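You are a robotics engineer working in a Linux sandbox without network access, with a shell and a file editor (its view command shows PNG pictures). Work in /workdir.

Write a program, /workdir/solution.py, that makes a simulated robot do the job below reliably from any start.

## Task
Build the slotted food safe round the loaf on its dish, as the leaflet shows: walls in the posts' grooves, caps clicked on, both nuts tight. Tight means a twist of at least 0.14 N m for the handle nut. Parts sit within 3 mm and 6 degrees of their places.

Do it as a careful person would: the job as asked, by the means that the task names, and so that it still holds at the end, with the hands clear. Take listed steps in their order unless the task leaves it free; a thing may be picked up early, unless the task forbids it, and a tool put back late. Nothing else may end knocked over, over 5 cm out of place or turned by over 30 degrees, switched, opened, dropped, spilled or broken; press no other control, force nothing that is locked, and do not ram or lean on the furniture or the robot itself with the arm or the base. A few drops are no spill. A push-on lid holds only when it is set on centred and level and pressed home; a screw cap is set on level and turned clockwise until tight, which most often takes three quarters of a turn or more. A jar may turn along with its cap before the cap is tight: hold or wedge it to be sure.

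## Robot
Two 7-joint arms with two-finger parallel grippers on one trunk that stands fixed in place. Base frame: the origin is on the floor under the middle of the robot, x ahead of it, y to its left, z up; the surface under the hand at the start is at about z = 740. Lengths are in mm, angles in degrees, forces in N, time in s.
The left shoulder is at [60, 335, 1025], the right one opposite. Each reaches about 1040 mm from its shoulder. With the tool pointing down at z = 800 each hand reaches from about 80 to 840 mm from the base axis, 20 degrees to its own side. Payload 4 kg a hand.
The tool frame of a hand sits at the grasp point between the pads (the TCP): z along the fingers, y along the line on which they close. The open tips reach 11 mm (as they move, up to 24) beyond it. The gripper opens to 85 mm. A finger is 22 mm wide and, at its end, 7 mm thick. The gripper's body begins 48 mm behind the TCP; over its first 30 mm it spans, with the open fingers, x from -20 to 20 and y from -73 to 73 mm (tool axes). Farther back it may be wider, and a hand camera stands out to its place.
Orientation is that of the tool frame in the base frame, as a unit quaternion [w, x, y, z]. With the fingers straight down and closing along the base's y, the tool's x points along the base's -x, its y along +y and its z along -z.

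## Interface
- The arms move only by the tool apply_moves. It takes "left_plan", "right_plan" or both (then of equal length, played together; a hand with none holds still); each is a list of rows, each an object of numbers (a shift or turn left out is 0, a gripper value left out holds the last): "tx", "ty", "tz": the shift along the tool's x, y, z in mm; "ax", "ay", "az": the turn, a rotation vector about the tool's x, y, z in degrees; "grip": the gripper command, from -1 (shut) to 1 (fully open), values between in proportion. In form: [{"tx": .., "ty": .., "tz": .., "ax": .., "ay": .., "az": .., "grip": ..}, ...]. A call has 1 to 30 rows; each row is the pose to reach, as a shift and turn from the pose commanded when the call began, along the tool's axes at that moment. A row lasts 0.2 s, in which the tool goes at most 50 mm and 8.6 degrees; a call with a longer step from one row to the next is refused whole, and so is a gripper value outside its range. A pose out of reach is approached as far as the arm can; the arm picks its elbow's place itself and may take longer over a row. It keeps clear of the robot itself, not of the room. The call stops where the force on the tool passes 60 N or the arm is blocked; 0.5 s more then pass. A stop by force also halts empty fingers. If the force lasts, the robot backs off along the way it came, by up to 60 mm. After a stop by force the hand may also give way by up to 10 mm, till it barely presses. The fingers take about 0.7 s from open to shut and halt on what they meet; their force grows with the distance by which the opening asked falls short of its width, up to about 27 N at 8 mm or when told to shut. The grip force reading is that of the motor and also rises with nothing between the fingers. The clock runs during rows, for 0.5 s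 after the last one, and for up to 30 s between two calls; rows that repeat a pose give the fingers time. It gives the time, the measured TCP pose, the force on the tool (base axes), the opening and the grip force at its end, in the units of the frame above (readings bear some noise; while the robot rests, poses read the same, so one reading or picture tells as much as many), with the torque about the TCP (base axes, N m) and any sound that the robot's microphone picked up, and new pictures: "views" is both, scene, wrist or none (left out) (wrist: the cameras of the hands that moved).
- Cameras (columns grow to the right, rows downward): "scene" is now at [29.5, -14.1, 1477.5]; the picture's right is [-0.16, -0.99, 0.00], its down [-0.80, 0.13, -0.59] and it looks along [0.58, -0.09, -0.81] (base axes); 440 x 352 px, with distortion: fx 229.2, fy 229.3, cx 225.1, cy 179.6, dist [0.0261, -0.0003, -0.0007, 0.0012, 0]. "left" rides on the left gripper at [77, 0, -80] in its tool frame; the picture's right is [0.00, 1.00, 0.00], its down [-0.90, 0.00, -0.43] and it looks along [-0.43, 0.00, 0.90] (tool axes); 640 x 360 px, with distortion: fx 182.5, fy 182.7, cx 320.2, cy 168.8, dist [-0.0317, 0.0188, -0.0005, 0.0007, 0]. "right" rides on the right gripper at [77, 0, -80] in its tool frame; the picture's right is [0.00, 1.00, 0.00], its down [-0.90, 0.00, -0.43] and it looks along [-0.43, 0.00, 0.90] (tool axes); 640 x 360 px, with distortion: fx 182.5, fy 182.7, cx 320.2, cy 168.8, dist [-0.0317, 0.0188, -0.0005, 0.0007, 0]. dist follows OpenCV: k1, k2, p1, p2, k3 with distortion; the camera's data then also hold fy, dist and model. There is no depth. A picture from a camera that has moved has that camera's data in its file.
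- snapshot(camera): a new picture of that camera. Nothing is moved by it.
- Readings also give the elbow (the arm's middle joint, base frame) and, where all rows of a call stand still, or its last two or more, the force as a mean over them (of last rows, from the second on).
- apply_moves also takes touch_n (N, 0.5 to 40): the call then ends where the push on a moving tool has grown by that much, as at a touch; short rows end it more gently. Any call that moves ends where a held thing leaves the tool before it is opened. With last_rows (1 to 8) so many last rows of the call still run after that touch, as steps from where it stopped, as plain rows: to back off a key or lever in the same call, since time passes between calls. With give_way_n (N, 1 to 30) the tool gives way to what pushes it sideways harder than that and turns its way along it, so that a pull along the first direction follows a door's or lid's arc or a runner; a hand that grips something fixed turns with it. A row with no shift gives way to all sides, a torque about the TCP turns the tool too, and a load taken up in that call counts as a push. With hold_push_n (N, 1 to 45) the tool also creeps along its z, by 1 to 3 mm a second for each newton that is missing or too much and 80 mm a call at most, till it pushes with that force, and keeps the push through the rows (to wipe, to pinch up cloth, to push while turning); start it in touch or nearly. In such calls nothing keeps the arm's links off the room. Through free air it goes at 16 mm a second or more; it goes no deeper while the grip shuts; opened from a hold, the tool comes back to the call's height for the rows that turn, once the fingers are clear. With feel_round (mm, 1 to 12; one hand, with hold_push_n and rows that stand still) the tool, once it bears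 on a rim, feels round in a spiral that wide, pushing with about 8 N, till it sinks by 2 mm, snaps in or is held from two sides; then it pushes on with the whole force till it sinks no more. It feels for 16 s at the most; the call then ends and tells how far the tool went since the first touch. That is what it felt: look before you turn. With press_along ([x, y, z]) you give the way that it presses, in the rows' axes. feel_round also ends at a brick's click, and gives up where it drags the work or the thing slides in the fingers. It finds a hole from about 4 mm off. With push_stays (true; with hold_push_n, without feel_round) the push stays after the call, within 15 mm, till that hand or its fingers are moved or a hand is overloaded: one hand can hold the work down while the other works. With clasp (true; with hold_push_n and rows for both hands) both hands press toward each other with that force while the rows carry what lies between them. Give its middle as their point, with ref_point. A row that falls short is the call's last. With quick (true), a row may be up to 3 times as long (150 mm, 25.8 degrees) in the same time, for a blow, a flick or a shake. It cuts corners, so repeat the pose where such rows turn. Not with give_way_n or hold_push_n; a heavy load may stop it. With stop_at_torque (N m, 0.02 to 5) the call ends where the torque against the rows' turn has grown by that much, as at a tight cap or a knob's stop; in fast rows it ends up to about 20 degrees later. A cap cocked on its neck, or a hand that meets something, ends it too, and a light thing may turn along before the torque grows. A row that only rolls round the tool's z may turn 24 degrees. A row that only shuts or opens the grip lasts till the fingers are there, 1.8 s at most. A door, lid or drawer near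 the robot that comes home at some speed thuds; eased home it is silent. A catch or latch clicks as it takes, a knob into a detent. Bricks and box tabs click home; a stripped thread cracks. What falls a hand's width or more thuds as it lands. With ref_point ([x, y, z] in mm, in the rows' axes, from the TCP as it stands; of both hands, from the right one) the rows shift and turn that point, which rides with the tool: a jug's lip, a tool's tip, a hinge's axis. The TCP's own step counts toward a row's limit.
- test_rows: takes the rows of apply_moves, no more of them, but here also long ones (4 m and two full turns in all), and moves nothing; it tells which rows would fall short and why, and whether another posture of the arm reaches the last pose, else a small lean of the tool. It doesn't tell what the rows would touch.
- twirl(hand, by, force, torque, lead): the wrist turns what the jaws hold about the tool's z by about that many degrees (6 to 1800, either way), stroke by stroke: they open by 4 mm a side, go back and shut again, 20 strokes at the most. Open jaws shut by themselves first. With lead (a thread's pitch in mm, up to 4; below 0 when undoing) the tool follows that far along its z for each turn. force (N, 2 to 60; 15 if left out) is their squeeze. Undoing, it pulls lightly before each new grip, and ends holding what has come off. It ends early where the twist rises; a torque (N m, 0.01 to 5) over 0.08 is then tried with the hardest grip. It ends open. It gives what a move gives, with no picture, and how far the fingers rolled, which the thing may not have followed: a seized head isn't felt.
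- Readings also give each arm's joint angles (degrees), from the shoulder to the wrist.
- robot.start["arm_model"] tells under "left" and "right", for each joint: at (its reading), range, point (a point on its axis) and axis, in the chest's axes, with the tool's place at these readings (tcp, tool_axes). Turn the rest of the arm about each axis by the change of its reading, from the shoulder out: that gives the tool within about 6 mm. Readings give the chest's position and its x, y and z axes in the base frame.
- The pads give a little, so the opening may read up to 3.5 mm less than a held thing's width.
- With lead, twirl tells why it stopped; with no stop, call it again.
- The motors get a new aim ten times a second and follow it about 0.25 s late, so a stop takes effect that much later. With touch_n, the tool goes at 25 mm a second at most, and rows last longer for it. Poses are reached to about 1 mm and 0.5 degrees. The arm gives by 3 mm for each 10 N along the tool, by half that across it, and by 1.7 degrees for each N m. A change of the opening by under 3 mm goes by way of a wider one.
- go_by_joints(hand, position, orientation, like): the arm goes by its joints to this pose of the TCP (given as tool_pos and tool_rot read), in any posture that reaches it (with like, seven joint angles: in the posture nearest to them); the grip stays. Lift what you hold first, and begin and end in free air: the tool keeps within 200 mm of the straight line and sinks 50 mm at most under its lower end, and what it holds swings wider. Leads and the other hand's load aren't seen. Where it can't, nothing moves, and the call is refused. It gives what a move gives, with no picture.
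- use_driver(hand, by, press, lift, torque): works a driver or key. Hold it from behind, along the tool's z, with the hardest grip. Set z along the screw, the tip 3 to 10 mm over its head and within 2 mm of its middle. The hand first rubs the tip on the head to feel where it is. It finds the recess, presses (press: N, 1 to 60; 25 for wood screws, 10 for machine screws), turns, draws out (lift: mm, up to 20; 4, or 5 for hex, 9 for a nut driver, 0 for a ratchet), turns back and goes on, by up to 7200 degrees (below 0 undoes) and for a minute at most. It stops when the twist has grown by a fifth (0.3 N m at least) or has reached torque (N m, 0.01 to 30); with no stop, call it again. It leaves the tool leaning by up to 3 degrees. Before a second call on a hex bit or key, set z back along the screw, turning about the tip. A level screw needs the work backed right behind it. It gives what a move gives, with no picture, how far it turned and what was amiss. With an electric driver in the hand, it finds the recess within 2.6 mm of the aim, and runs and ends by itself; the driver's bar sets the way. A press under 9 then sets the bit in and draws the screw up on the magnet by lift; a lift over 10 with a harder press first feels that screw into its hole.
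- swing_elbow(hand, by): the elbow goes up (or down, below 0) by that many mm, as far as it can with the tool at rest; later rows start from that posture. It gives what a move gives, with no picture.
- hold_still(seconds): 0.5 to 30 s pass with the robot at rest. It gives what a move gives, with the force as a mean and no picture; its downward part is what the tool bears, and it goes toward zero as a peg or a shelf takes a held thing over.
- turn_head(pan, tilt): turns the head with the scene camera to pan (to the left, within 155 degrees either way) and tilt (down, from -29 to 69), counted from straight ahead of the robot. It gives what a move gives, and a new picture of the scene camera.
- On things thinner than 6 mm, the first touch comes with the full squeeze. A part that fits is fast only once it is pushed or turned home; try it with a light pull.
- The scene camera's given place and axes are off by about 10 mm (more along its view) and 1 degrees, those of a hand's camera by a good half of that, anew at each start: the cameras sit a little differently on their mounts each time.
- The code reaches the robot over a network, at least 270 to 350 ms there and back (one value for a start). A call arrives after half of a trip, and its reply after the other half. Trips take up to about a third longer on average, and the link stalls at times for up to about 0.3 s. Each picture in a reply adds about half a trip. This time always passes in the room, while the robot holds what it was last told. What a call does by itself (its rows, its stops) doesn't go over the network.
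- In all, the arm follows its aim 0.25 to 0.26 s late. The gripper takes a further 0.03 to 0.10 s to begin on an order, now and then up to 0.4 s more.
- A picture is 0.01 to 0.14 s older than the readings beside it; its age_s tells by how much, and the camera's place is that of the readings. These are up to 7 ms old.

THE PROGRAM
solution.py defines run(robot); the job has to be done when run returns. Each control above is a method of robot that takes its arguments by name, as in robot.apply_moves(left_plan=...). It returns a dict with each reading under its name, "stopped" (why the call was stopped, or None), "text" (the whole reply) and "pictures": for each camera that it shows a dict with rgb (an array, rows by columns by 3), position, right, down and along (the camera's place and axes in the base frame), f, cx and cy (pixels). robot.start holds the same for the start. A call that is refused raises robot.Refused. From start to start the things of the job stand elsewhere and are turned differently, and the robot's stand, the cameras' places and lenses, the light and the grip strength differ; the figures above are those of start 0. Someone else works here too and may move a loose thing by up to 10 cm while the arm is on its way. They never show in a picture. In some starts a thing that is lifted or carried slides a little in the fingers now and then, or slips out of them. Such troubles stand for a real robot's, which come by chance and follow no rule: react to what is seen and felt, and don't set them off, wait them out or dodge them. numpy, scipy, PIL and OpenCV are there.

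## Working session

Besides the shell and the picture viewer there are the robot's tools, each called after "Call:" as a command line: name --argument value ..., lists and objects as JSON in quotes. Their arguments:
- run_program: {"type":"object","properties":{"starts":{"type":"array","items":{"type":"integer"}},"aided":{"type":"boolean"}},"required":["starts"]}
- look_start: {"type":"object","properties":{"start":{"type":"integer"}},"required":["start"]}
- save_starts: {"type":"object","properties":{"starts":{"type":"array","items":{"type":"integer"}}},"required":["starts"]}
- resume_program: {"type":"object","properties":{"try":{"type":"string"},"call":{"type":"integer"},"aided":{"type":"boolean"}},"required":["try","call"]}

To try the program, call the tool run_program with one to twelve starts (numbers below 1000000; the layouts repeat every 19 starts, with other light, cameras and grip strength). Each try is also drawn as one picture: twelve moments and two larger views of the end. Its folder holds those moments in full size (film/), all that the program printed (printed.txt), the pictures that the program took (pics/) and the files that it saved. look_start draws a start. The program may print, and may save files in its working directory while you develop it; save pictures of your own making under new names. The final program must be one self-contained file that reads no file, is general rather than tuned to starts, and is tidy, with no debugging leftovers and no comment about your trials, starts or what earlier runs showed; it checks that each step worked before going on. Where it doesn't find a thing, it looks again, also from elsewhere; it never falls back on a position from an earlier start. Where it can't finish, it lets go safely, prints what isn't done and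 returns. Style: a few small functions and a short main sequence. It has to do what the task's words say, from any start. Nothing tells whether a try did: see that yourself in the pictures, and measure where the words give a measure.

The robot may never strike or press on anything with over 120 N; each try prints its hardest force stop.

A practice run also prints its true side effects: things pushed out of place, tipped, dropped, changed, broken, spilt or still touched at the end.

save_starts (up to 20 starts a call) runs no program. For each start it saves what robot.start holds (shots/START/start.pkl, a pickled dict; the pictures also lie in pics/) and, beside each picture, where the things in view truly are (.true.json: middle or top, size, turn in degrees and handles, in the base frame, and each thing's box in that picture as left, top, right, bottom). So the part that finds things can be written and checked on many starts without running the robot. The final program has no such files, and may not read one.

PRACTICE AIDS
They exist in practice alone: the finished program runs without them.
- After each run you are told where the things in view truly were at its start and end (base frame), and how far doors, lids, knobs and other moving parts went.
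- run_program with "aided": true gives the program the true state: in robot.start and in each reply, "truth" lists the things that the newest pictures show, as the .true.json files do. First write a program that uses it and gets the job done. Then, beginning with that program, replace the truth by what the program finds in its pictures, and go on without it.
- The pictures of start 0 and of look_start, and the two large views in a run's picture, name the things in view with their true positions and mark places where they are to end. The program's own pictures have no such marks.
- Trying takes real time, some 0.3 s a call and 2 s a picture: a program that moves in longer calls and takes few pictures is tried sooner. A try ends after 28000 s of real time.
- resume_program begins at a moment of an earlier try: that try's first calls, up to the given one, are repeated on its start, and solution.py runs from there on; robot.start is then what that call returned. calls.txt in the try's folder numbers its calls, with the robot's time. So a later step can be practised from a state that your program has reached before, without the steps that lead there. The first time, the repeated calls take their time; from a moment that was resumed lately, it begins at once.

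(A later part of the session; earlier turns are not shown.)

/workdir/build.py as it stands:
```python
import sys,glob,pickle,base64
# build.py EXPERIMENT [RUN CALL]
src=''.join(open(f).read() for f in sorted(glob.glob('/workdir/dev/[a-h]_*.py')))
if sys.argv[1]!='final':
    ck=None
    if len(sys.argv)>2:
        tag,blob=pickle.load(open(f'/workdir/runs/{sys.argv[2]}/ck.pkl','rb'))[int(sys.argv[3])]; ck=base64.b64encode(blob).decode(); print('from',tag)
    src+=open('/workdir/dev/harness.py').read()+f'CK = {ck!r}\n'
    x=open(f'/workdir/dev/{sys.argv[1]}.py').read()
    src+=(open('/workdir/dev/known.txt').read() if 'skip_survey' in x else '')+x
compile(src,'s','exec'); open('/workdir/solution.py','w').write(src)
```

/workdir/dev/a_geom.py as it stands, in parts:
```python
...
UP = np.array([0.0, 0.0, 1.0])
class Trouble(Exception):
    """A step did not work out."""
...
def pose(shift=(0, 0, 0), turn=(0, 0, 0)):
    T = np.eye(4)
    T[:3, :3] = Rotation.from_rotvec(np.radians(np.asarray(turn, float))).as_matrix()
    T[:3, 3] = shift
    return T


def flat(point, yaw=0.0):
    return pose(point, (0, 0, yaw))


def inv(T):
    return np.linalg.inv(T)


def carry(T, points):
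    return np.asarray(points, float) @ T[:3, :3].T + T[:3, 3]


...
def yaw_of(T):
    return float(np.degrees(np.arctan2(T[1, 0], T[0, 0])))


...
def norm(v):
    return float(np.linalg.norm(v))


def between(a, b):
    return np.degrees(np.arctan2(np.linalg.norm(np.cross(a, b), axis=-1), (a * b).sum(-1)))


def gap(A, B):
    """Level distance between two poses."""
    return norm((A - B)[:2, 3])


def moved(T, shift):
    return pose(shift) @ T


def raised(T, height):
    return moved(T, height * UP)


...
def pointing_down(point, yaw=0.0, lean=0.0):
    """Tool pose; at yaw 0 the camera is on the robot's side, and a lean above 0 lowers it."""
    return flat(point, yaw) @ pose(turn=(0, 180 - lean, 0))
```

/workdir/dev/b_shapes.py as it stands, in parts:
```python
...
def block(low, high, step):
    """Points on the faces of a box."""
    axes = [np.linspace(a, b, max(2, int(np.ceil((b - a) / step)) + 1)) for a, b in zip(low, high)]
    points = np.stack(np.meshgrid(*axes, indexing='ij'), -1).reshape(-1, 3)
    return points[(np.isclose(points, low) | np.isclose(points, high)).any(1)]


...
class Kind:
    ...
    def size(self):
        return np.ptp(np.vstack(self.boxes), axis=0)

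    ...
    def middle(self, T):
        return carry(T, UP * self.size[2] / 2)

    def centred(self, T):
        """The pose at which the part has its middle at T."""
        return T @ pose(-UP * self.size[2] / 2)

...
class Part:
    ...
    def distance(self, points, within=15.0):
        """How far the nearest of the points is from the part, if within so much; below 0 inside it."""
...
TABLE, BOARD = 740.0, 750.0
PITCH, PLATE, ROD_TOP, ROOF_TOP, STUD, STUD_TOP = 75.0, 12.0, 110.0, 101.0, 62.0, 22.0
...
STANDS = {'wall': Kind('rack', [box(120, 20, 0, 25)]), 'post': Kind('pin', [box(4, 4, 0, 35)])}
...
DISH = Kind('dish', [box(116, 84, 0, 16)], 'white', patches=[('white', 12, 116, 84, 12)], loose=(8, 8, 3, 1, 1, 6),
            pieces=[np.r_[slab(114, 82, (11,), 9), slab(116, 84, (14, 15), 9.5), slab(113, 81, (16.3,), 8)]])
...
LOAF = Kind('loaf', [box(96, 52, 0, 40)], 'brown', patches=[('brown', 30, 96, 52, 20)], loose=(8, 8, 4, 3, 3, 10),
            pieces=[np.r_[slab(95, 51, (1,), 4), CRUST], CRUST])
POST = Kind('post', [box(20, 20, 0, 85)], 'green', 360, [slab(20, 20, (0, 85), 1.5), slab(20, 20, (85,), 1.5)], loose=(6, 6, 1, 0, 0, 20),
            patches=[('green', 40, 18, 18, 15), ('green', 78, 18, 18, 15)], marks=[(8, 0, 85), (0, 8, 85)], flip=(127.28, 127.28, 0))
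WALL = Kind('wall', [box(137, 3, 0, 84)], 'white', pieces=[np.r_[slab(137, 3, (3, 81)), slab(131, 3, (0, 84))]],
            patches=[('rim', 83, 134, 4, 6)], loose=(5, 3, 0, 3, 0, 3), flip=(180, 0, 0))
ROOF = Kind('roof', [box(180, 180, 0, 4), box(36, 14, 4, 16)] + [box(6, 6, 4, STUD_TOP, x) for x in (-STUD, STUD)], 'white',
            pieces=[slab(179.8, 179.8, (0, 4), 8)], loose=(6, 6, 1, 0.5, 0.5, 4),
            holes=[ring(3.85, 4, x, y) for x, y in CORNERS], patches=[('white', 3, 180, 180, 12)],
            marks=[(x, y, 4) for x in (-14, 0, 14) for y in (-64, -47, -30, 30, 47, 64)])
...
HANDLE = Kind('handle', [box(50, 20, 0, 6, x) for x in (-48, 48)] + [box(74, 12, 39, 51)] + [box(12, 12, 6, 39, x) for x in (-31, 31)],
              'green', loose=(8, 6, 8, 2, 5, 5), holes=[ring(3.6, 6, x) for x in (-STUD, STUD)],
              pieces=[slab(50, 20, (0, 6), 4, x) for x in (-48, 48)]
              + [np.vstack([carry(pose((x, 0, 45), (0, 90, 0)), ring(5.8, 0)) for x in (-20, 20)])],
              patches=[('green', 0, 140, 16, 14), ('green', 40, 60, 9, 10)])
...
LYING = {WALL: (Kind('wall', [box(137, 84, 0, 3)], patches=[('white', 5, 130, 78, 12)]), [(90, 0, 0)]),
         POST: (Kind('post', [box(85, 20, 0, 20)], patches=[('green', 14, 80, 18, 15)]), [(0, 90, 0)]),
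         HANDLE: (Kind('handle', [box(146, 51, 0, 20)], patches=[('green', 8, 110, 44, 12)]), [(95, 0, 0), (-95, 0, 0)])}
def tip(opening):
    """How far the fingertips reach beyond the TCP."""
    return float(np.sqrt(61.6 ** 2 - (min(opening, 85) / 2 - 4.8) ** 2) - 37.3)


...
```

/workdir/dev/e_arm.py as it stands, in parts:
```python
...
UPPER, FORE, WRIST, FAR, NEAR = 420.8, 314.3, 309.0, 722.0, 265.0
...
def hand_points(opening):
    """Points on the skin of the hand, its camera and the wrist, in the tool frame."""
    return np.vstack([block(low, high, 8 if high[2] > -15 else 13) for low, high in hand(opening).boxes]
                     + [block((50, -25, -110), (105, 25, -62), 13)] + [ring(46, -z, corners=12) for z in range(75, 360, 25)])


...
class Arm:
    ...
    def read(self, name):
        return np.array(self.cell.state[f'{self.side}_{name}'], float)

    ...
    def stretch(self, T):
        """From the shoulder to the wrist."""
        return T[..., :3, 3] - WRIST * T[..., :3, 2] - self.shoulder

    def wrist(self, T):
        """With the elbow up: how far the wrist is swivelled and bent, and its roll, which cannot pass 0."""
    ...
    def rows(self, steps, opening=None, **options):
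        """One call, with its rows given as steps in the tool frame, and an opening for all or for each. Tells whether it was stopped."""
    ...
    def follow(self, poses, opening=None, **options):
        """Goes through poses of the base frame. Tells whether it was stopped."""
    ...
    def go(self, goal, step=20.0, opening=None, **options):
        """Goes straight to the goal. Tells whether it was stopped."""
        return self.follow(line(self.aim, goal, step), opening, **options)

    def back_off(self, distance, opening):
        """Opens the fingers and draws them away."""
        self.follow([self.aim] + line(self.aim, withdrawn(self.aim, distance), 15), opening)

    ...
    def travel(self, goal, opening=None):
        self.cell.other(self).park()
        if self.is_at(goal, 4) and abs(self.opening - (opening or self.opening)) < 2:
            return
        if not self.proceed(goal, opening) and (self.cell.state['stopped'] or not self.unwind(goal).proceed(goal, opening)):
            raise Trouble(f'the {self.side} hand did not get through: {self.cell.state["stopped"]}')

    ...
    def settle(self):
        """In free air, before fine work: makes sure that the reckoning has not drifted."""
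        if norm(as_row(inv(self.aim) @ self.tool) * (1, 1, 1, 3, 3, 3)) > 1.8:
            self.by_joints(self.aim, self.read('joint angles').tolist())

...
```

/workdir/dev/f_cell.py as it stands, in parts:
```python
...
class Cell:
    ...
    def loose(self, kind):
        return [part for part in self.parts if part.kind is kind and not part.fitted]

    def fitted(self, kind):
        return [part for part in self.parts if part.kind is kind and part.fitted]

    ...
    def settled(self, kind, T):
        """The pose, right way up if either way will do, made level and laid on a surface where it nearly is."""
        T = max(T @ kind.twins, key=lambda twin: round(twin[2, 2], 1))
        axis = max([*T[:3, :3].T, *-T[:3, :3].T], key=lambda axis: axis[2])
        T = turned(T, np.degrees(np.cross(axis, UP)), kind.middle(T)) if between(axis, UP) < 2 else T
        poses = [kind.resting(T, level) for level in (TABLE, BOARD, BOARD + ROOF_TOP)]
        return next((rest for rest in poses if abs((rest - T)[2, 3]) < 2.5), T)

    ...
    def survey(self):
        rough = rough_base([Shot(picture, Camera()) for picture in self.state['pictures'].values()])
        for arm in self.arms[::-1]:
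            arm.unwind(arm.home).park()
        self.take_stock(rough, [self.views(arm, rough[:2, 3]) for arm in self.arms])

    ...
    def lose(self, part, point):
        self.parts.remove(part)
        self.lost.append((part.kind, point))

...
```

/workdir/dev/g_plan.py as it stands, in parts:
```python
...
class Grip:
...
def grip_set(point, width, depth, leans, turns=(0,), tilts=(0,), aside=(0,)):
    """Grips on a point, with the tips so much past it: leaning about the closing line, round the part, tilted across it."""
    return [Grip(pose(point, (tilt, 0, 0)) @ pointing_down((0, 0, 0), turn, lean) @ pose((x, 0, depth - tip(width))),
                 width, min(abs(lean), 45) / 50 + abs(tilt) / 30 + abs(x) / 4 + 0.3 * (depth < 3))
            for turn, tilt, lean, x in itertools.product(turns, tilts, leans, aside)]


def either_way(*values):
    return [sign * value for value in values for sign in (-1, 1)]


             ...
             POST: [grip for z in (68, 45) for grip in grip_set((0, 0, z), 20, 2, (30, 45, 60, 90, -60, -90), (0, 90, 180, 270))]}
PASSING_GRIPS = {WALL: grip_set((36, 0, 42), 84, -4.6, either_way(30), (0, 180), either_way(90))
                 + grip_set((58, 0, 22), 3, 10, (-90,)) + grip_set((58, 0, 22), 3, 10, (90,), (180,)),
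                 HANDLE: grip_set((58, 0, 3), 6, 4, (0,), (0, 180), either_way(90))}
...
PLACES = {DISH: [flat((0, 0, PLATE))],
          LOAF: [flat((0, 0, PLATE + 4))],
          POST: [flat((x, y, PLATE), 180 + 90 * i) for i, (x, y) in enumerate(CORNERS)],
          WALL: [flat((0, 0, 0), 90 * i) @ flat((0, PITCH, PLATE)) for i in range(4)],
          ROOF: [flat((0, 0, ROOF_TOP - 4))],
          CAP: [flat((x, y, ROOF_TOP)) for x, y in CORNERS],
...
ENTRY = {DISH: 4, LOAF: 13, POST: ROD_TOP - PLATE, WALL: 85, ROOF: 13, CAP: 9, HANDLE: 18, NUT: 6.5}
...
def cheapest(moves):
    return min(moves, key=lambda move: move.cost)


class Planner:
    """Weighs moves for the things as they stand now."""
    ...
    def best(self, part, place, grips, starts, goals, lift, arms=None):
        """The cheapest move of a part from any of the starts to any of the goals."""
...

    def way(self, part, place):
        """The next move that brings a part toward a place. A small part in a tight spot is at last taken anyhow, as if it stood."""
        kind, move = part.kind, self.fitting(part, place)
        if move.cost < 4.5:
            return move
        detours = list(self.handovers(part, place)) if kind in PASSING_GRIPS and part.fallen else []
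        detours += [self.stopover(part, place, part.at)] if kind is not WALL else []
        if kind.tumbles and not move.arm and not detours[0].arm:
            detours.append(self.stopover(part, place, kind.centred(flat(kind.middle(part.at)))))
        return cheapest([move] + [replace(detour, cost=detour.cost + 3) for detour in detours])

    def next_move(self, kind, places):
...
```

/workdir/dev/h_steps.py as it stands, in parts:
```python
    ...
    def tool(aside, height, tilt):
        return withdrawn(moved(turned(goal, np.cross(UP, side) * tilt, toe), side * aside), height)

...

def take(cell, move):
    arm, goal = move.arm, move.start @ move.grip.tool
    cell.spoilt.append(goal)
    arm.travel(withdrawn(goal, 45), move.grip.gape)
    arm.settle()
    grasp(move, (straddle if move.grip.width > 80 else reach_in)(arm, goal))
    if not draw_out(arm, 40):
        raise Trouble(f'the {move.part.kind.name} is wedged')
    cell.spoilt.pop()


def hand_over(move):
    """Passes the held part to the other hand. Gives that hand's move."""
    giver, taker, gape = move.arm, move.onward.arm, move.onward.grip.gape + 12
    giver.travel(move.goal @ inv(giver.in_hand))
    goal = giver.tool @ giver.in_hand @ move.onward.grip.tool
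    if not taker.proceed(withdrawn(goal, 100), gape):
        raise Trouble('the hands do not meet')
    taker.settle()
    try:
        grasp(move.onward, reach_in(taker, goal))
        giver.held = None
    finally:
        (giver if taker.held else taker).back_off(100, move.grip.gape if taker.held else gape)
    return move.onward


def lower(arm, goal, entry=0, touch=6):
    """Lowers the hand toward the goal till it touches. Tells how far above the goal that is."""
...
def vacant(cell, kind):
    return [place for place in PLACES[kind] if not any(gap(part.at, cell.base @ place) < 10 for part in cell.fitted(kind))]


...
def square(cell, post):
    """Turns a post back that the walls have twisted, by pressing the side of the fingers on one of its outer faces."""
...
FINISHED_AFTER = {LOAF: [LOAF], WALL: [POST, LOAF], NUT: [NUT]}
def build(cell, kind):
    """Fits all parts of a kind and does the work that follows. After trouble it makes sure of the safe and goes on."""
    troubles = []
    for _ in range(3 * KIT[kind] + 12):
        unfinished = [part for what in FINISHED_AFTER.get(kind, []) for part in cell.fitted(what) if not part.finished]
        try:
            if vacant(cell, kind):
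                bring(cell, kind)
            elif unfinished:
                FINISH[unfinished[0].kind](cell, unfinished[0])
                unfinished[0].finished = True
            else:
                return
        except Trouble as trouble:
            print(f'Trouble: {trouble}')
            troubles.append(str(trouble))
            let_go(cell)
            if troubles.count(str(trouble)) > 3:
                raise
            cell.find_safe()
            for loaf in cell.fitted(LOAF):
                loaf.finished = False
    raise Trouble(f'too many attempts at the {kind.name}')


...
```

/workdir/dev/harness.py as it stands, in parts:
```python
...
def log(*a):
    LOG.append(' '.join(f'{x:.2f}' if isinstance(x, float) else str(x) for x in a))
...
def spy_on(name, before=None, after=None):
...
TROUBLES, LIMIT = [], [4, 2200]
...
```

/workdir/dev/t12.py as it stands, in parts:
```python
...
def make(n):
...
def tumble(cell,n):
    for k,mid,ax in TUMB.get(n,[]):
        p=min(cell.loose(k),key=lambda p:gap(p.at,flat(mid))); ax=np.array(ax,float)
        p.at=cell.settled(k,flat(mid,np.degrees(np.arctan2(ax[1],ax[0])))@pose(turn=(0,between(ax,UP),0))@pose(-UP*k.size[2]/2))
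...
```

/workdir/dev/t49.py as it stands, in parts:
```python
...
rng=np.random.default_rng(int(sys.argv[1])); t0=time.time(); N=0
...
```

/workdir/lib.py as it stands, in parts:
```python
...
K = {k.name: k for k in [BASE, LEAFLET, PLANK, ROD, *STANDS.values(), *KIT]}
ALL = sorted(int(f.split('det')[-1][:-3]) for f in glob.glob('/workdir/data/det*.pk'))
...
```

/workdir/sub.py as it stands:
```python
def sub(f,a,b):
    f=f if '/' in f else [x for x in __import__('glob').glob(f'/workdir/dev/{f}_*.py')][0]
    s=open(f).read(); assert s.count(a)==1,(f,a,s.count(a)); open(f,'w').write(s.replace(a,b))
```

View /workdir/v/a.png

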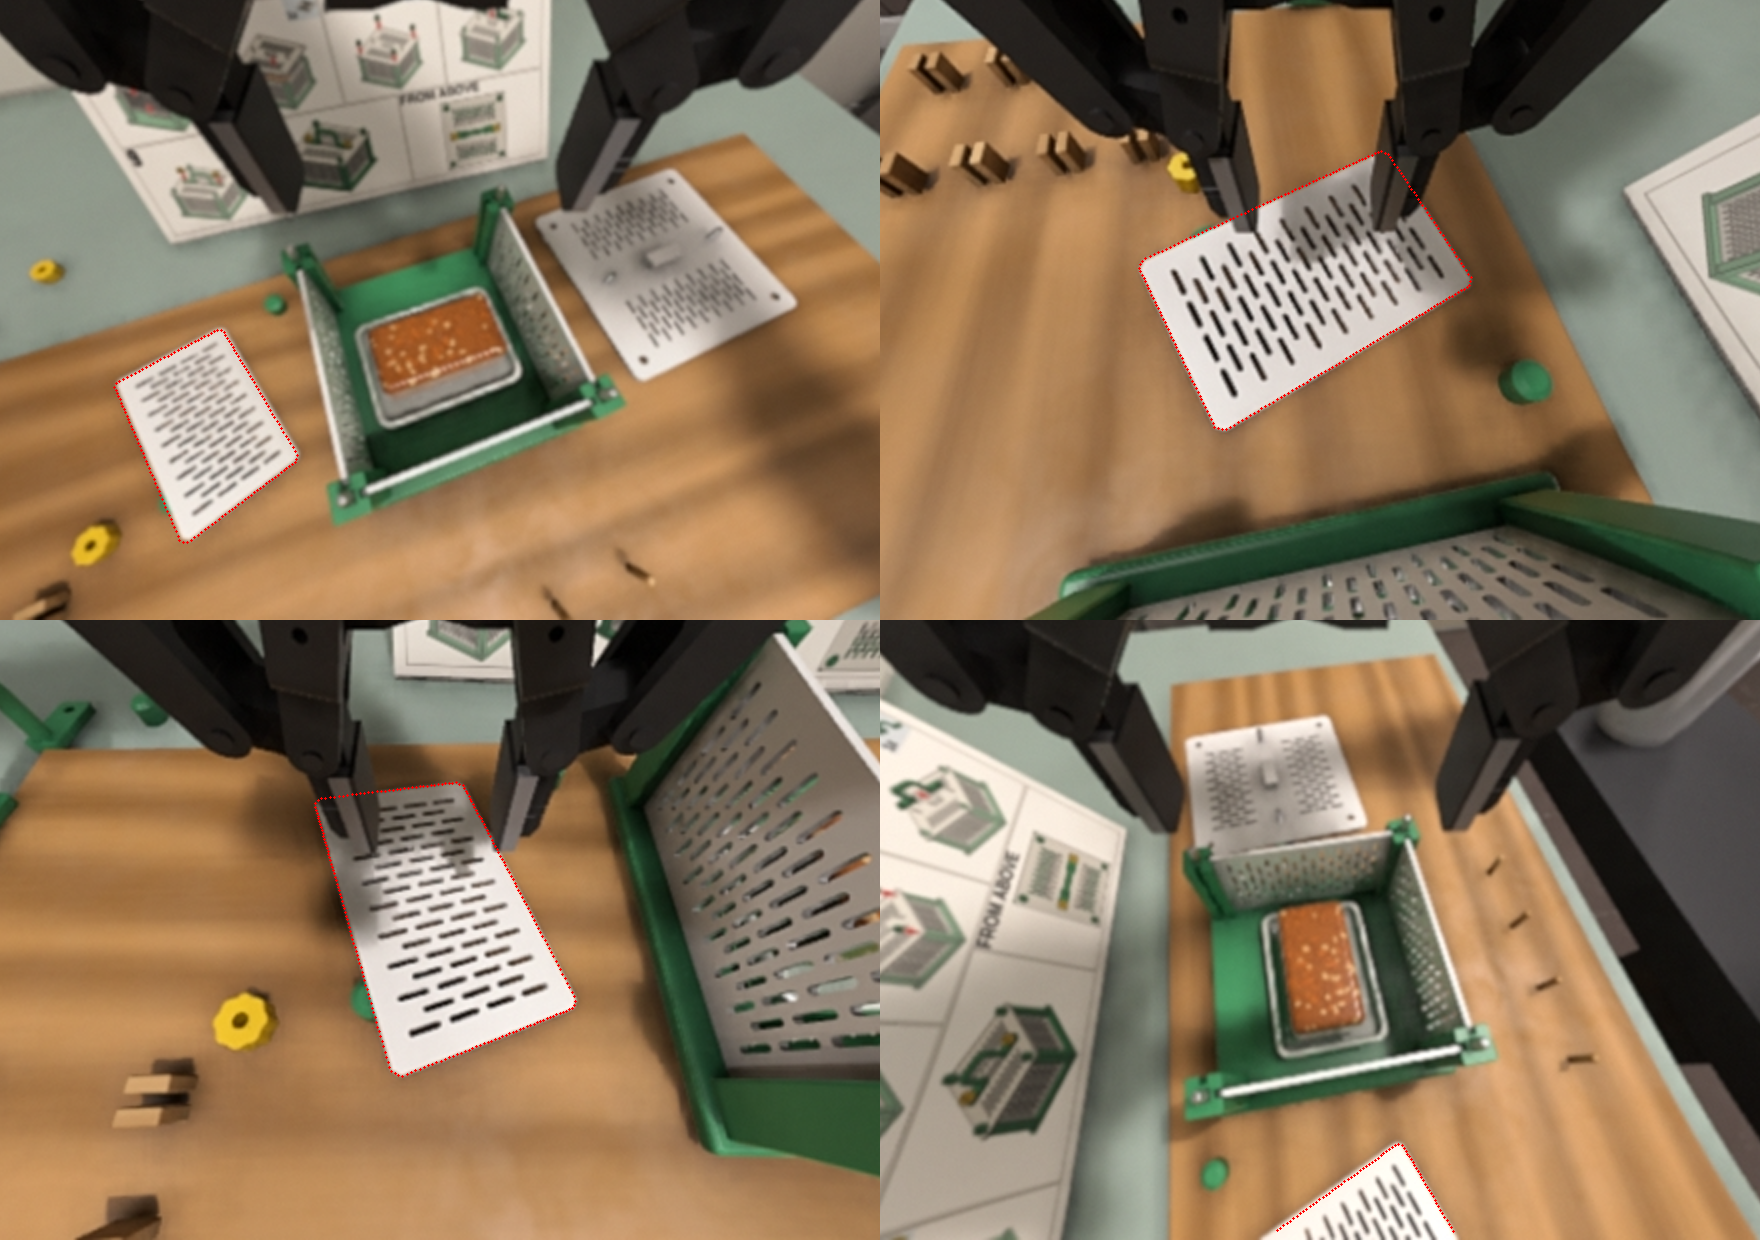

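```bash
cd /workdir && cat dev/t49.py | cut -c1-260; cat > dev/t55.py <<'EOF'
exec(open('/workdir/dev/t12.py').read().split("if __name__")[0])
from scipy.optimize import linprog
np.set_printoptions(precision=1,suppress=True)
def rest(cell,kind,xy,yaw,part):
    """resting pose of a lying part over whatever is there"""
    fall={WALL:(90,0,0),POST:(0,90,0),ROOF:(0,0,0),DISH:(0,0,0),LOAF:(0,0,0),HANDLE:(95,0,0)}[kind]
    half=np.abs(pose(turn=fall)[:3,:3])@kind.size/2
    F=flat((*xy,0),yaw); pts=[]
    for p in cell.parts:
        if p is not part:
            for low,high in p.kind.boxes: pts.append(carry(inv(F)@p.at,block(low,high,4)))
    pts=np.vstack(pts); sc=np.ones(2)
    for it in range(3):
        q=pts[(np.abs(pts[:,:2])<half[:2]*sc).all(1)]
        grid=np.array([(x,y) for x in np.linspace(-1,1,7) for y in np.linspace(-1,1,7)])*half[:2]*sc
        g=np.c_[grid,[BOARD if cell.board.distance(np.array([[*carry(F,(*u,0))[:2],BOARD-5]]))<0 else TABLE for u in grid]]
        q=np.r_[q,g]
        r=linprog([0,0,1],A_ub=-np.c_[q[:,:2],np.ones(len(q))],b_ub=-q[:,2],bounds=[(None,None)]*3)
        a,b,c=r.x; sc=1/np.sqrt(1+np.array([a,b])**2)
    n=np.array([-a,-b,1]); n/=norm(n); ax=np.cross(UP,n); turn=ax/(norm(ax)+1e-9)*between(UP,n)
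    return kind.centred(F@pose((0,0,c),turn)@pose(UP*half[2])@pose(turn=fall)), between(UP,n)
def scene(n,kind,rng):
    cell=make(n); tumble(cell,n)
    for k in PLACES:
        for place in PLACES[k][:(rng.integers(len(PLACES[k])) if k is kind else 9)]:
            p=cell.loose(k)[-1]; p.at=cell.base@place; p.fitted=True
        if k is kind: break
    part=cell.loose(kind)[0]; place=vacant(cell,kind)[rng.integers(len(vacant(cell,kind)))]
    a,b=part.at[:2,3],(cell.base@place)[:2,3]
    while True:
        xy=a+(b-a)*rng.uniform(0.1,1)+rng.normal(0,40,2); T,tilt=rest(cell,kind,xy,rng.uniform(0,360),part)
        if tilt<35 and kind.middle(T)[2]<BOARD+45+kind.size[2]*(kind not in LYING)/2: break
    part.at=cell.settled(kind,T@pose(rng.normal(0,0.3,3)))
    return cell,part,place,tilt
if __name__=='__main__':
    kind=K[sys.argv[1]]; rng=np.random.default_rng(int(sys.argv[2])); bad=[]; t=time.time()
    for i in range(int(sys.argv[3])):
        n=ALL[i%len(ALL)]; cell,part,place,tilt=scene(n,kind,rng); m=Planner(cell).way(part,place)
        near=sorted([(round(float(p.distance(carry(part.at,kind.skin),40))),p.kind.name) for p in cell.parts if p is not part])[:3]
        if not m.arm: print(i,n,kind.middle(part.at),f'tilt {tilt:.0f}',near,flush=True)
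        bad.append((not m.arm,tilt>1))
    bad=np.array(bad); print('stuck',bad[:,0].mean(),'tilted',bad[:,1].mean(),'stuck if tilted',bad[bad[:,1],0].mean(),f'{time.time()-t:.0f}s')
EOF
(OMP_NUM_THREADS=1 python3 dev/t55.py wall 0 80 > /tmp/a.txt 2>&1 & OMP_NUM_THREADS=1 python3 dev/t55.py post 0 40 > /tmp/b.txt 2>&1; wait); cat /tmp/a.txt /tmp/b.txt
```

```text
exec(open('/workdir/dev/t12.py').read().split("if __name__")[0])
rng=np.random.default_rng(int(sys.argv[1])); t0=time.time(); N=0
while time.time()-t0<170:
    n=int(rng.choice([0,1,2,3,4,5,6,7,8,9,10,11,12,32,14,15,16,17,18])); cell=make(n); tumble(cell,n); N+=1
    for a in cell.arms: a.shoulder=a.shoulder+rng.normal(0,3,3)*(1,1,.2)
    for p in [p for p in cell.parts if p.kind in (DISH,LOAF,ROOF,HANDLE,CAP,NUT)]:
        if rng.random()<.4 and not p.fallen:
            for _ in range(20):
                a=rng.random()*6.28; T=moved(p.at,np.r_[np.cos(a),np.sin(a),0]*rng.uniform(30,100)); pts=carry(T,p.kind.skin)
                on=[cell.board.distance(np.array([[x,y,BOARD-5]]))<0 for x,y,_ in pts[::7]]
                if all(on) and min(cell.near(carry(p.kind.resting(T,BOARD),p.kind.skin),15,[p])+[15])>8: p.at=p.kind.resting(T,BOARD); break
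    for kind in PLACES:
        k=0
        while vacant(cell,kind):
            m=Planner(cell).next_move(kind,vacant(cell,kind)); m=Planner(cell).way(m.part,m.place); k+=1
            if not m.arm: print(n,'INF',kind.name,m.part.at[:3,3].round(),'yaw %.0f'%yaw_of(m.part.at),[(q.kind.name,round(q.distance(carry(m.part.at,kind.skin),60))) for q in cell.parts if q is not m.part and q.distance(carry(m.part.at,kind.skin),60)<40],flus
            else:
                st=m.arm.lookouts(raised(m.start@m.grip.tool,45),m.grip.gape)
                if len(st)<2 or max(m.arm.strain(T) for T in st)>1.01 or max(gap(T,m.start) for T in st)>130: print(n,'LOOK',kind.name,len(st),[(round(gap(T,m.start)),round(T[2,3])) for T in st[:3]],flush=True)
            if m.arm and not m.final and k<8:
                g=m.goal; m.part.at=flat((*g[:2,3],BOARD),yaw_of(g)) if tilt_of(g)<30 else kind.resting(turned(g,g[:3,1]*(90-tilt_of(g))*np.sign(np.cross(UP,g[:3,2])@g[:3,1]),g[:3,3]),BOARD); continue
            if k>=8: print(n,'LOOP',kind.name)
            m.part.at=m.goal if m.arm and k<8 else cell.base@vacant(cell,kind)[0]; m.part.fitted=True
print('cases',N)
0 0 [514.1  32.4 762.9] tilt 10 [(1, 'cap'), (4, 'rack'), (14, 'rack')]
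1 1 [294.2 205.8 767.9] tilt 29 [(2, 'rack'), (18, 'rack'), (40, 'base')]
13 14 [435.4  38.6 755.9] tilt 20 [(-6, 'post'), (0, 'base'), (0, 'wall')]
14 15 [412.  107.6 762.5] tilt 15 [(1, 'cap'), (3, 'handle'), (5, 'nut')]
20 0 [514.1 -64.9 757.7] tilt 19 [(-5, 'post'), (0, 'base'), (3, 'rod')]
23 3 [532.6   5.2 789.8] tilt 34 [(-7, 'post'), (-2, 'post'), (0, 'loaf')]
25 5 [433.2  -2.8 765.3] tilt 10 [(0, 'cap'), (20, 'base'), (25, 'post')]
27 7 [404.8 -81.7 785.4] tilt 29 [(-5, 'post'), (0, 'loaf'), (2, 'rod')]
28 8 [662.  -16.4 764.3] tilt 18 [(-6, 'post'), (-5, 'loaf'), (-1, 'leaflet')]
36 17 [396.8 202.9 793.5] tilt 32 [(4, 'wall'), (9, 'wall'), (13, 'wall')]
39 42 [329.  127.8 758.3] tilt 6 [(1, 'nut'), (1, 'pin'), (9, 'base')]
42 2 [444.1 123.5 751.5] tilt 0 [(7, 'handle'), (13, 'wall'), (14, 'rack')]
48 8 [471.9 155.5 758.9] tilt 10 [(1, 'nut'), (17, 'cap'), (29, 'base')]
49 9 [226.2 259.4 765.6] tilt 18 [(0, 'rack'), (12, 'wall'), (13, 'rack')]
52 12 [442.7 111.9 759.6] tilt 19 [(-3, 'rack'), (0, 'wall'), (2, 'wall')]
54 15 [399.6 110.9 764.2] tilt 6 [(0, 'cap'), (0, 'handle'), (16, 'wall')]
57 18 [477.6 -40.6 791.4] tilt 26 [(1, 'loaf'), (4, 'cap'), (10, 'wall')]
60 0 [548.9  13.8 766.3] tilt 19 [(0, 'cap'), (2, 'cap'), (20, 'wall')]
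61 1 [374.6 173.2 767.9] tilt 13 [(0, 'rack'), (1, 'rack'), (2, 'rack')]
63 3 [569.9 -89.8 792.8] tilt 31 [(0, 'loaf'), (3, 'base'), (7, 'post')]
67 7 [342.7  81.7 768. ] tilt 23 [(4, 'pin'), (10, 'nut'), (33, 'post')]
78 32 [368.2 117.3 751.5] tilt 0 [(9, 'wall'), (13, 'rack'), (22, 'pin')]
stuck 0.275 tilted 0.7375 stuck if tilted 0.3389830508474576 48s
27 7 [ 350.6 -106.9  760. ] tilt 0 [(15, 'base'), (38, 'rod'), (40, 'cap')]
stuck 0.025 tilted 0.525 stuck if tilted 0.0 37s
```

```bash
cd /workdir && PYTHONPATH=/workdir python3 - <<'EOF'
from sub import sub
sub('g','''PASSING_GRIPS = {WALL: grip_set((36, 0, 42), 84, -4.6, either_way(30), (0, 180), either_way(90))
''','''PASSING_GRIPS = {WALL: [grip for x, depth, lean in ((36, -4.6, 30), (36, -5.8, 30), (52, -4.6, 30), (52, -5.8, 30), (54, -2.5, 10))
                        for grip in grip_set((x, 0, 42), 84, depth, either_way(lean), (0, 180), either_way(90))]
''')
sub('g','''    def way(self, part, place):
''','''    def shoves(self, part, place):
        """Moves that slide a part on with the side of the fingers; the more room it gets on the board, the cheaper."""
        skin = carry(part.at, part.kind.skin)
        for bearing, length in itertools.product(range(0, 360, 20), (40, 80)):
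            frame = flat((*part.kind.middle(part.at)[:2], skin[:, 2].min()), bearing)
            local, way = carry(inv(frame), skin), frame[:3, 0]
            behind = local[np.abs(local[:, 1]) < 20, 0].min() - 16
            grips = [Grip(inv(part.at) @ frame @ pointing_down((behind, 0, 3 + tip(13)), yaw), 0, 0) for yaw in (0, 180)]
            move = self.best(part, place, grips, part.at, moved(part.at, way * length), 45)
            if move.arm:
                riders = np.r_[skin, carry(part.at @ move.grip.tool, hand_points(13))]
                ground = np.c_[(skin + way * length)[:, :2], np.full(len(skin), BOARD)]
                if min([0] + self.cell.near(np.vstack([riders + way * s for s in range(10, length, 10)]), 5, [part])) > -3:
                    tight = ((1 - np.array(self.cell.near(ground + 5 * UP, 40, [part])) / 40) ** 2).sum()
                    yield replace(move, cost=move.cost + 2 * tight + self.cell.board.distance(ground.mean(0, keepdims=True), 200) / 10 + length / 200)

    def way(self, part, place):
''')
sub('g','''        return cheapest([move] + [replace(detour, cost=detour.cost + 3) for detour in detours])
''','''        move = cheapest([move] + [replace(detour, cost=detour.cost + 3) for detour in detours])
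        if move.cost > 14 and (part.fallen or kind.name not in STANDS):
            move = cheapest([move] + [replace(shove, cost=shove.cost + 12) for shove in self.shoves(part, place)])
        return move
''')
sub('h','''def hand_over(move):''','''def shove(cell, move):
    """Slides a part out of a tight spot. Where it comes to lie has to be seen anew."""
    arm, start, way = move.arm, move.start @ move.grip.tool, (move.goal - move.start)[:3, 3]
    cell.spoilt.append(start)
    arm.travel(raised(start, 45), move.grip.gape)
    arm.settle()
    if lower(arm, start, touch=3) > 2:
        raise Trouble('the fingers met something')
    arm.go(moved(arm.aim, way), 5, touch_n=8)
    arm.go(moved(arm.aim, 3 * UP - 6 * way / norm(way)))
    arm.back_off(45, move.grip.gape)
    cell.lose(move.part, move.part.kind.middle(move.goal))


def hand_over(move):''')
sub('h','''    take(cell, move)
    try:
        move = hand_over''','''    if not move.grip.width:
        return shove(cell, move)
    take(cell, move)
    try:
        move = hand_over''')
EOF
python3 - <<'EOF'
s=open('/workdir/dev/t55.py').read()
s=s[:s.index("if __name__=='__main__':\n    kind=K")]+'''if __name__=='__main__':
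    kind=K[sys.argv[1]]; rng=np.random.default_rng(int(sys.argv[2])); res=[]; t=time.time(); costs=[]; cpu=[]
    for i in range(int(sys.argv[3])):
        n=ALL[i%len(ALL)]; cell,part,place,tilt=scene(n,kind,rng); steps=[]
        if min(p.distance(carry(part.at,kind.skin),40) for p in cell.parts if p is not part)<-2.5: continue
        for k in range(5):
            t1=time.time(); m=Planner(cell).way(part,place); cpu.append(time.time()-t1)
            near=sorted([(round(float(p.distance(carry(part.at,kind.skin),40))),p.kind.name) for p in cell.parts if p is not part])[:3]
            if not m.arm or m.grip.width: break
            steps.append(f'{tilt:.0f}deg {near[0][1]} c{m.cost:.1f} {(m.goal-m.start)[:2,3]}'); cell.spoilt.append(m.start@m.grip.tool)
            part.at,tilt=rest(cell,kind,kind.middle(m.goal)[:2],yaw_of(m.goal) if kind is not POST else np.degrees(np.arctan2(*m.goal[1::-1,2])),part); part.at=cell.settled(kind,part.at)
        ok=bool(m.arm and m.grip.width)
        if steps or not ok: print(i,n,'OK' if ok else 'STUCK',steps,kind.middle(part.at),f'tilt {tilt:.0f}',near,f'{m.cost:.1f}',flush=True)
        res.append((not ok,len(steps)>0)); costs.append(m.cost)
    res=np.array(res); print(len(res),'stuck',res[:,0].mean(),'shoved',res[:,1].mean(),np.percentile(np.minimum(costs,99),(10,50,75,90)),f'{time.time()-t:.0f}s max {max(cpu):.1f}')
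'''
open('/workdir/dev/t55.py','w').write(s)
EOF
(OMP_NUM_THREADS=1 python3 dev/t55.py wall 0 70 > /tmp/a.txt 2>&1 & OMP_NUM_THREADS=1 python3 dev/t55.py wall 1 70 > /tmp/b.txt 2>&1; wait); cat /tmp/a.txt /tmp/b.txt
```

```text
42 2 OK ['0deg handle c18.6 [ 75.2 -27.4]', '3deg base c16.2 [-80.   0.]'] [439.5  96.3 760. ] tilt 12 [(1, 'cap'), (19, 'base'), (26, 'post')] 7.5
67 7 OK ['23deg pin c14.4 [40.  0.]'] [382.7  81.7 751.5] tilt 0 [(12, 'nut'), (19, 'base'), (27, 'post')] 7.7
62 stuck 0.0 shoved 0.03225806451612903 [7.  7.3 7.5 7.9] 55s max 1.1
12 12 STUCK [] [ 548.8 -223.   782.8] tilt 24 [(0, 'loaf'), (4, 'post'), (10, 'post')] inf
21 1 OK ['28deg rack c16.6 [ 20.  -34.6]'] [299.1 153.1 765.2] tilt 11 [(0, 'rack'), (13, 'rack'), (40, 'base')] 7.3
34 15 OK ['3deg cap c24.2 [80.  0.]'] [458.8 155.3 796.6] tilt 43 [(3, 'cap'), (7, 'wall'), (13, 'wall')] 7.6
45 5 OK ['18deg rack c16.0 [-20.  -34.6]'] [453.8  21.2 761. ] tilt 13 [(1, 'cap'), (16, 'cap'), (24, 'rack')] 7.3
52 12 OK ['19deg cap c16.3 [-37.6 -13.7]'] [343.8  30.8 757.5] tilt 13 [(1, 'cap'), (17, 'pin'), (40, 'base')] 7.9
60 0 OK ['0deg cap c13.4 [75.2 27.4]'] [635.2  59.5 751.5] tilt 0 [(19, 'rack'), (24, 'wall'), (31, 'cap')] 7.1
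67 stuck 0.014925373134328358 shoved 0.07462686567164178 [7.  7.3 7.7 8.4] 60s max 1.1
```

```bash
cd /workdir && PYTHONPATH=/workdir python3 - <<'EOF'
from sub import sub
sub('e','''        """The pose, shifted level toward or away from the shoulder as far as needed."""
        v = self.stretch(T)
        low, high = np.sqrt(np.maximum(np.square([NEAR, FAR]) - v[2] ** 2, 0))
        return moved(T, np.r_[v[:2] * (np.clip(norm(v[:2]), low, high) / norm(v[:2]) - 1), 0])
''','''        """The pose, shifted level toward or away from the shoulder as far as the arm's span and the wrist's bend ask for."""
        v = self.stretch(T)
        low, high = np.sqrt(np.maximum(np.square([NEAR, FAR]) - v[2] ** 2, 0))
        for span in np.arange(np.clip(norm(v[:2]), low, high), low - 1, -10):
            shifted = moved(T, np.r_[v[:2] * (span / norm(v[:2]) - 1), 0])
            if self.wrist(shifted)[1] < 113:
                break
        return shifted
''')
EOF
cat > dev/x16.py <<'EOF'
LIMIT[:] = 99, 4000
spy_on('shove', lambda c, m: log('TAKE shove', m.part.kind.name, m.arm.side, float(m.cost), (m.goal - m.start)[:2, 3], 'from', (m.start @ m.grip.tool)[:3, 3]))
_put, DROPS, RNG = put, {}, [None]
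def put(cell, move):
    arm, part, kind, rng = move.arm, move.part, move.part.kind, RNG[0]
    key = kind.name, len(cell.fitted(kind))
    if key in DROPS or kind is POST and key[1] != 2:
        return _put(cell, move)
    DROPS[key] = 1
    place = inv(cell.base) @ move.goal
    route = arm.route(raised(move.goal @ inv(arm.in_hand), max(ENTRY[kind], ROD_TOP - place[2, 3]) + 17), None, 8)
    away = [i for i, T in enumerate(route[:-3]) if gap(T, route[0]) > 40 and gap(T, cell.base) > (100 if rng.random() < .8 else 40)] or [len(route) // 2]
    k = int(rng.choice(away))
    arm.follow(route[:max(k - 2, 1)])
    arm.held = None
    last = route[max(k - 2, 1):k + 3]
    arm.rows(list(inv(arm.aim) @ np.array(last)), ([max(move.grip.width - 21, 0)] * 2 + [min(move.grip.width + 20, 85)] * 3)[:len(last)])
    cell.lose(part, arm.tool[:3, 3])
    log('!! DROP', kind.name, route[k][:3, 3].round())
    raise Trouble(f'dropped {key}')
_bring = bring
def bring(cell, kind):
    if time.time() - T0 > 2650: raise KeyboardInterrupt
    return _bring(cell, kind)
def experiment(cell):
    RNG[0] = np.random.default_rng(int(cell.robot.start['pictures']['scene']['rgb'].sum()))
    cell.survey()
    for kind in (DISH, LOAF, POST, WALL, ROOF, HANDLE):
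        try:
            build(cell, kind); log('== DONE', kind.name)
        except KeyboardInterrupt:
            print('time is up at', kind.name); return
        except Exception as e:
            print('FAILED', kind.name, repr(e)); log('!! FAILED', kind.name, traceback.format_exc() if not isinstance(e, Trouble) else e)
            FINISHED_AFTER[WALL] = [POST]
            if kind in (POST, ROOF): return
EOF
python3 - <<'EOF'
s=open('/workdir/dev/x16.py').read()
s=s.replace("            print(f'Trouble","XX")
s+='''
_print = print
def print(*a):
    if not str(a[0]).startswith('Trouble: dropped'): _print(*[str(x)[:70] for x in a])
'''
open('/workdir/dev/x16.py','w').write(s)
EOF
(for n in 0 4 18; do OMP_NUM_THREADS=1 python3 dev/fake.py $n | tail -2; done > /tmp/f1.txt 2>&1 &  for n in 1 7 9; do OMP_NUM_THREADS=1 python3 dev/fake.py $n 0.15 | tail -3; done > /tmp/f2.txt 2>&1; wait); cat /tmp/f1.txt /tmp/f2.txt; python3 build.py x16; tail -c 900 dev/fake.py
```

```text
The safe is built, and both nuts are tight.
t 811.0500000000005 calls 351 pics 80 cpu 22.448609604
The safe is built, and both nuts are tight.
t 776.0500000000005 calls 339 pics 80 cpu 24.6923916
The safe is built, and both nuts are tight.
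t 795.6500000000004 calls 339 pics 80 cpu 22.594593194
Trouble: the handle slipped out of the fingers
The safe is built, and both nuts are tight.
t 1013.300000000001 calls 450 pics 122 cpu 31.20437326
Trouble: no hand gets at the post
Not done: post, wall, roof, cap, handle, nut (no hand gets at the post)
t 531.4500000000005 calls 248 pics 80 cpu 28.512924241
Trouble: the left hand did not get through: the held thing left the tool
The safe is built, and both nuts are tight.
t 1045.4500000000007 calls 450 pics 119 cpu 30.228332963
.k+=1
            if s.k%9==0: s.st['stopped']='torque'; s.st[h+'_wrist_torque']=[0,0,.22]
        if len(rows)==2 and 'grip' not in r: s.st[h+'_wrist_torque']=[0,0,rng.random()*.5]
        if rng.random()<FAIL/5: s.st['stopped']='the held thing left the tool'
        return s.st
    def go_by_joints(s,hand,position,orientation,like):
        s.st={**s.st,hand+'_tool_pos':position,hand+'_tool_rot':orientation}; return s.st
    def snapshot(s,camera):
        P=s.T(camera)@HAND_CAMERA; s.t+=.5
        return {**s.st,'pictures':{camera:{**s.start['pictures'][camera],'position':P[:3,3],'right':P[:3,0],'down':P[:3,1],'along':P[:3,2]}}}
spy=Spy(Fake()); c0.robot=spy; spy.cell=c0; T0=time.time()
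Cell.survey=lambda c:[a.unwind(a.home) for a in c.arms]
experiment(c0); print('t',spy.r.t,'calls',spy.n,'pics',len(spy.pics),'cpu',time.process_time()); open('/tmp/fake.log','w').write('\n'.join(LOG))
```

```bash
cd /workdir && sed -e "s#^spy=Spy(Fake())#exec(open('/workdir/dev/x16.py').read()); spy=Spy(Fake())#" dev/fake.py > dev/fake16.py && OMP_NUM_THREADS=1 python3 dev/fake16.py 4 | tail -12; grep -E '^(!!|== DONE|TAKE shove)' /tmp/fake.log | cut -c1-150 | head -40
```

```text
FAILED dish Trouble('no hand gets at the dish')
Trouble: no hand gets at the loaf
Trouble: no hand gets at the loaf
Trouble: no hand gets at the loaf
Trouble: no hand gets at the loaf
FAILED loaf Trouble('no hand gets at the loaf')
Trouble: no hand gets at the post
Trouble: no hand gets at the post
Trouble: no hand gets at the post
Trouble: no hand gets at the post
FAILED post Trouble('no hand gets at the post')
t 482.05000000000035 calls 244 pics 87 cpu 36.008852782
!! DROP dish [ 421. -103.  927.]
!! TROUBLE in bring dropped ('dish', 0)
!! TROUBLE in bring no hand gets at the dish
!! TROUBLE in bring no hand gets at the dish
!! TROUBLE in bring no hand gets at the dish
!! TROUBLE in bring no hand gets at the dish
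!! FAILED dish no hand gets at the dish
!! DROP loaf [ 343. -214.  934.]
!! TROUBLE in bring dropped ('loaf', 0)
!! TROUBLE in bring no hand gets at the loaf
!! TROUBLE in bring no hand gets at the loaf
!! TROUBLE in bring no hand gets at the loaf
!! TROUBLE in bring no hand gets at the loaf
!! FAILED loaf no hand gets at the loaf
!! DROP post [397. -95. 976.]
!! TROUBLE in bring dropped ('post', 2)
!! TROUBLE in bring no hand gets at the post
!! TROUBLE in bring no hand gets at the post
!! TROUBLE in bring no hand gets at the post
!! TROUBLE in bring no hand gets at the post
!! FAILED post no hand gets at the post
```

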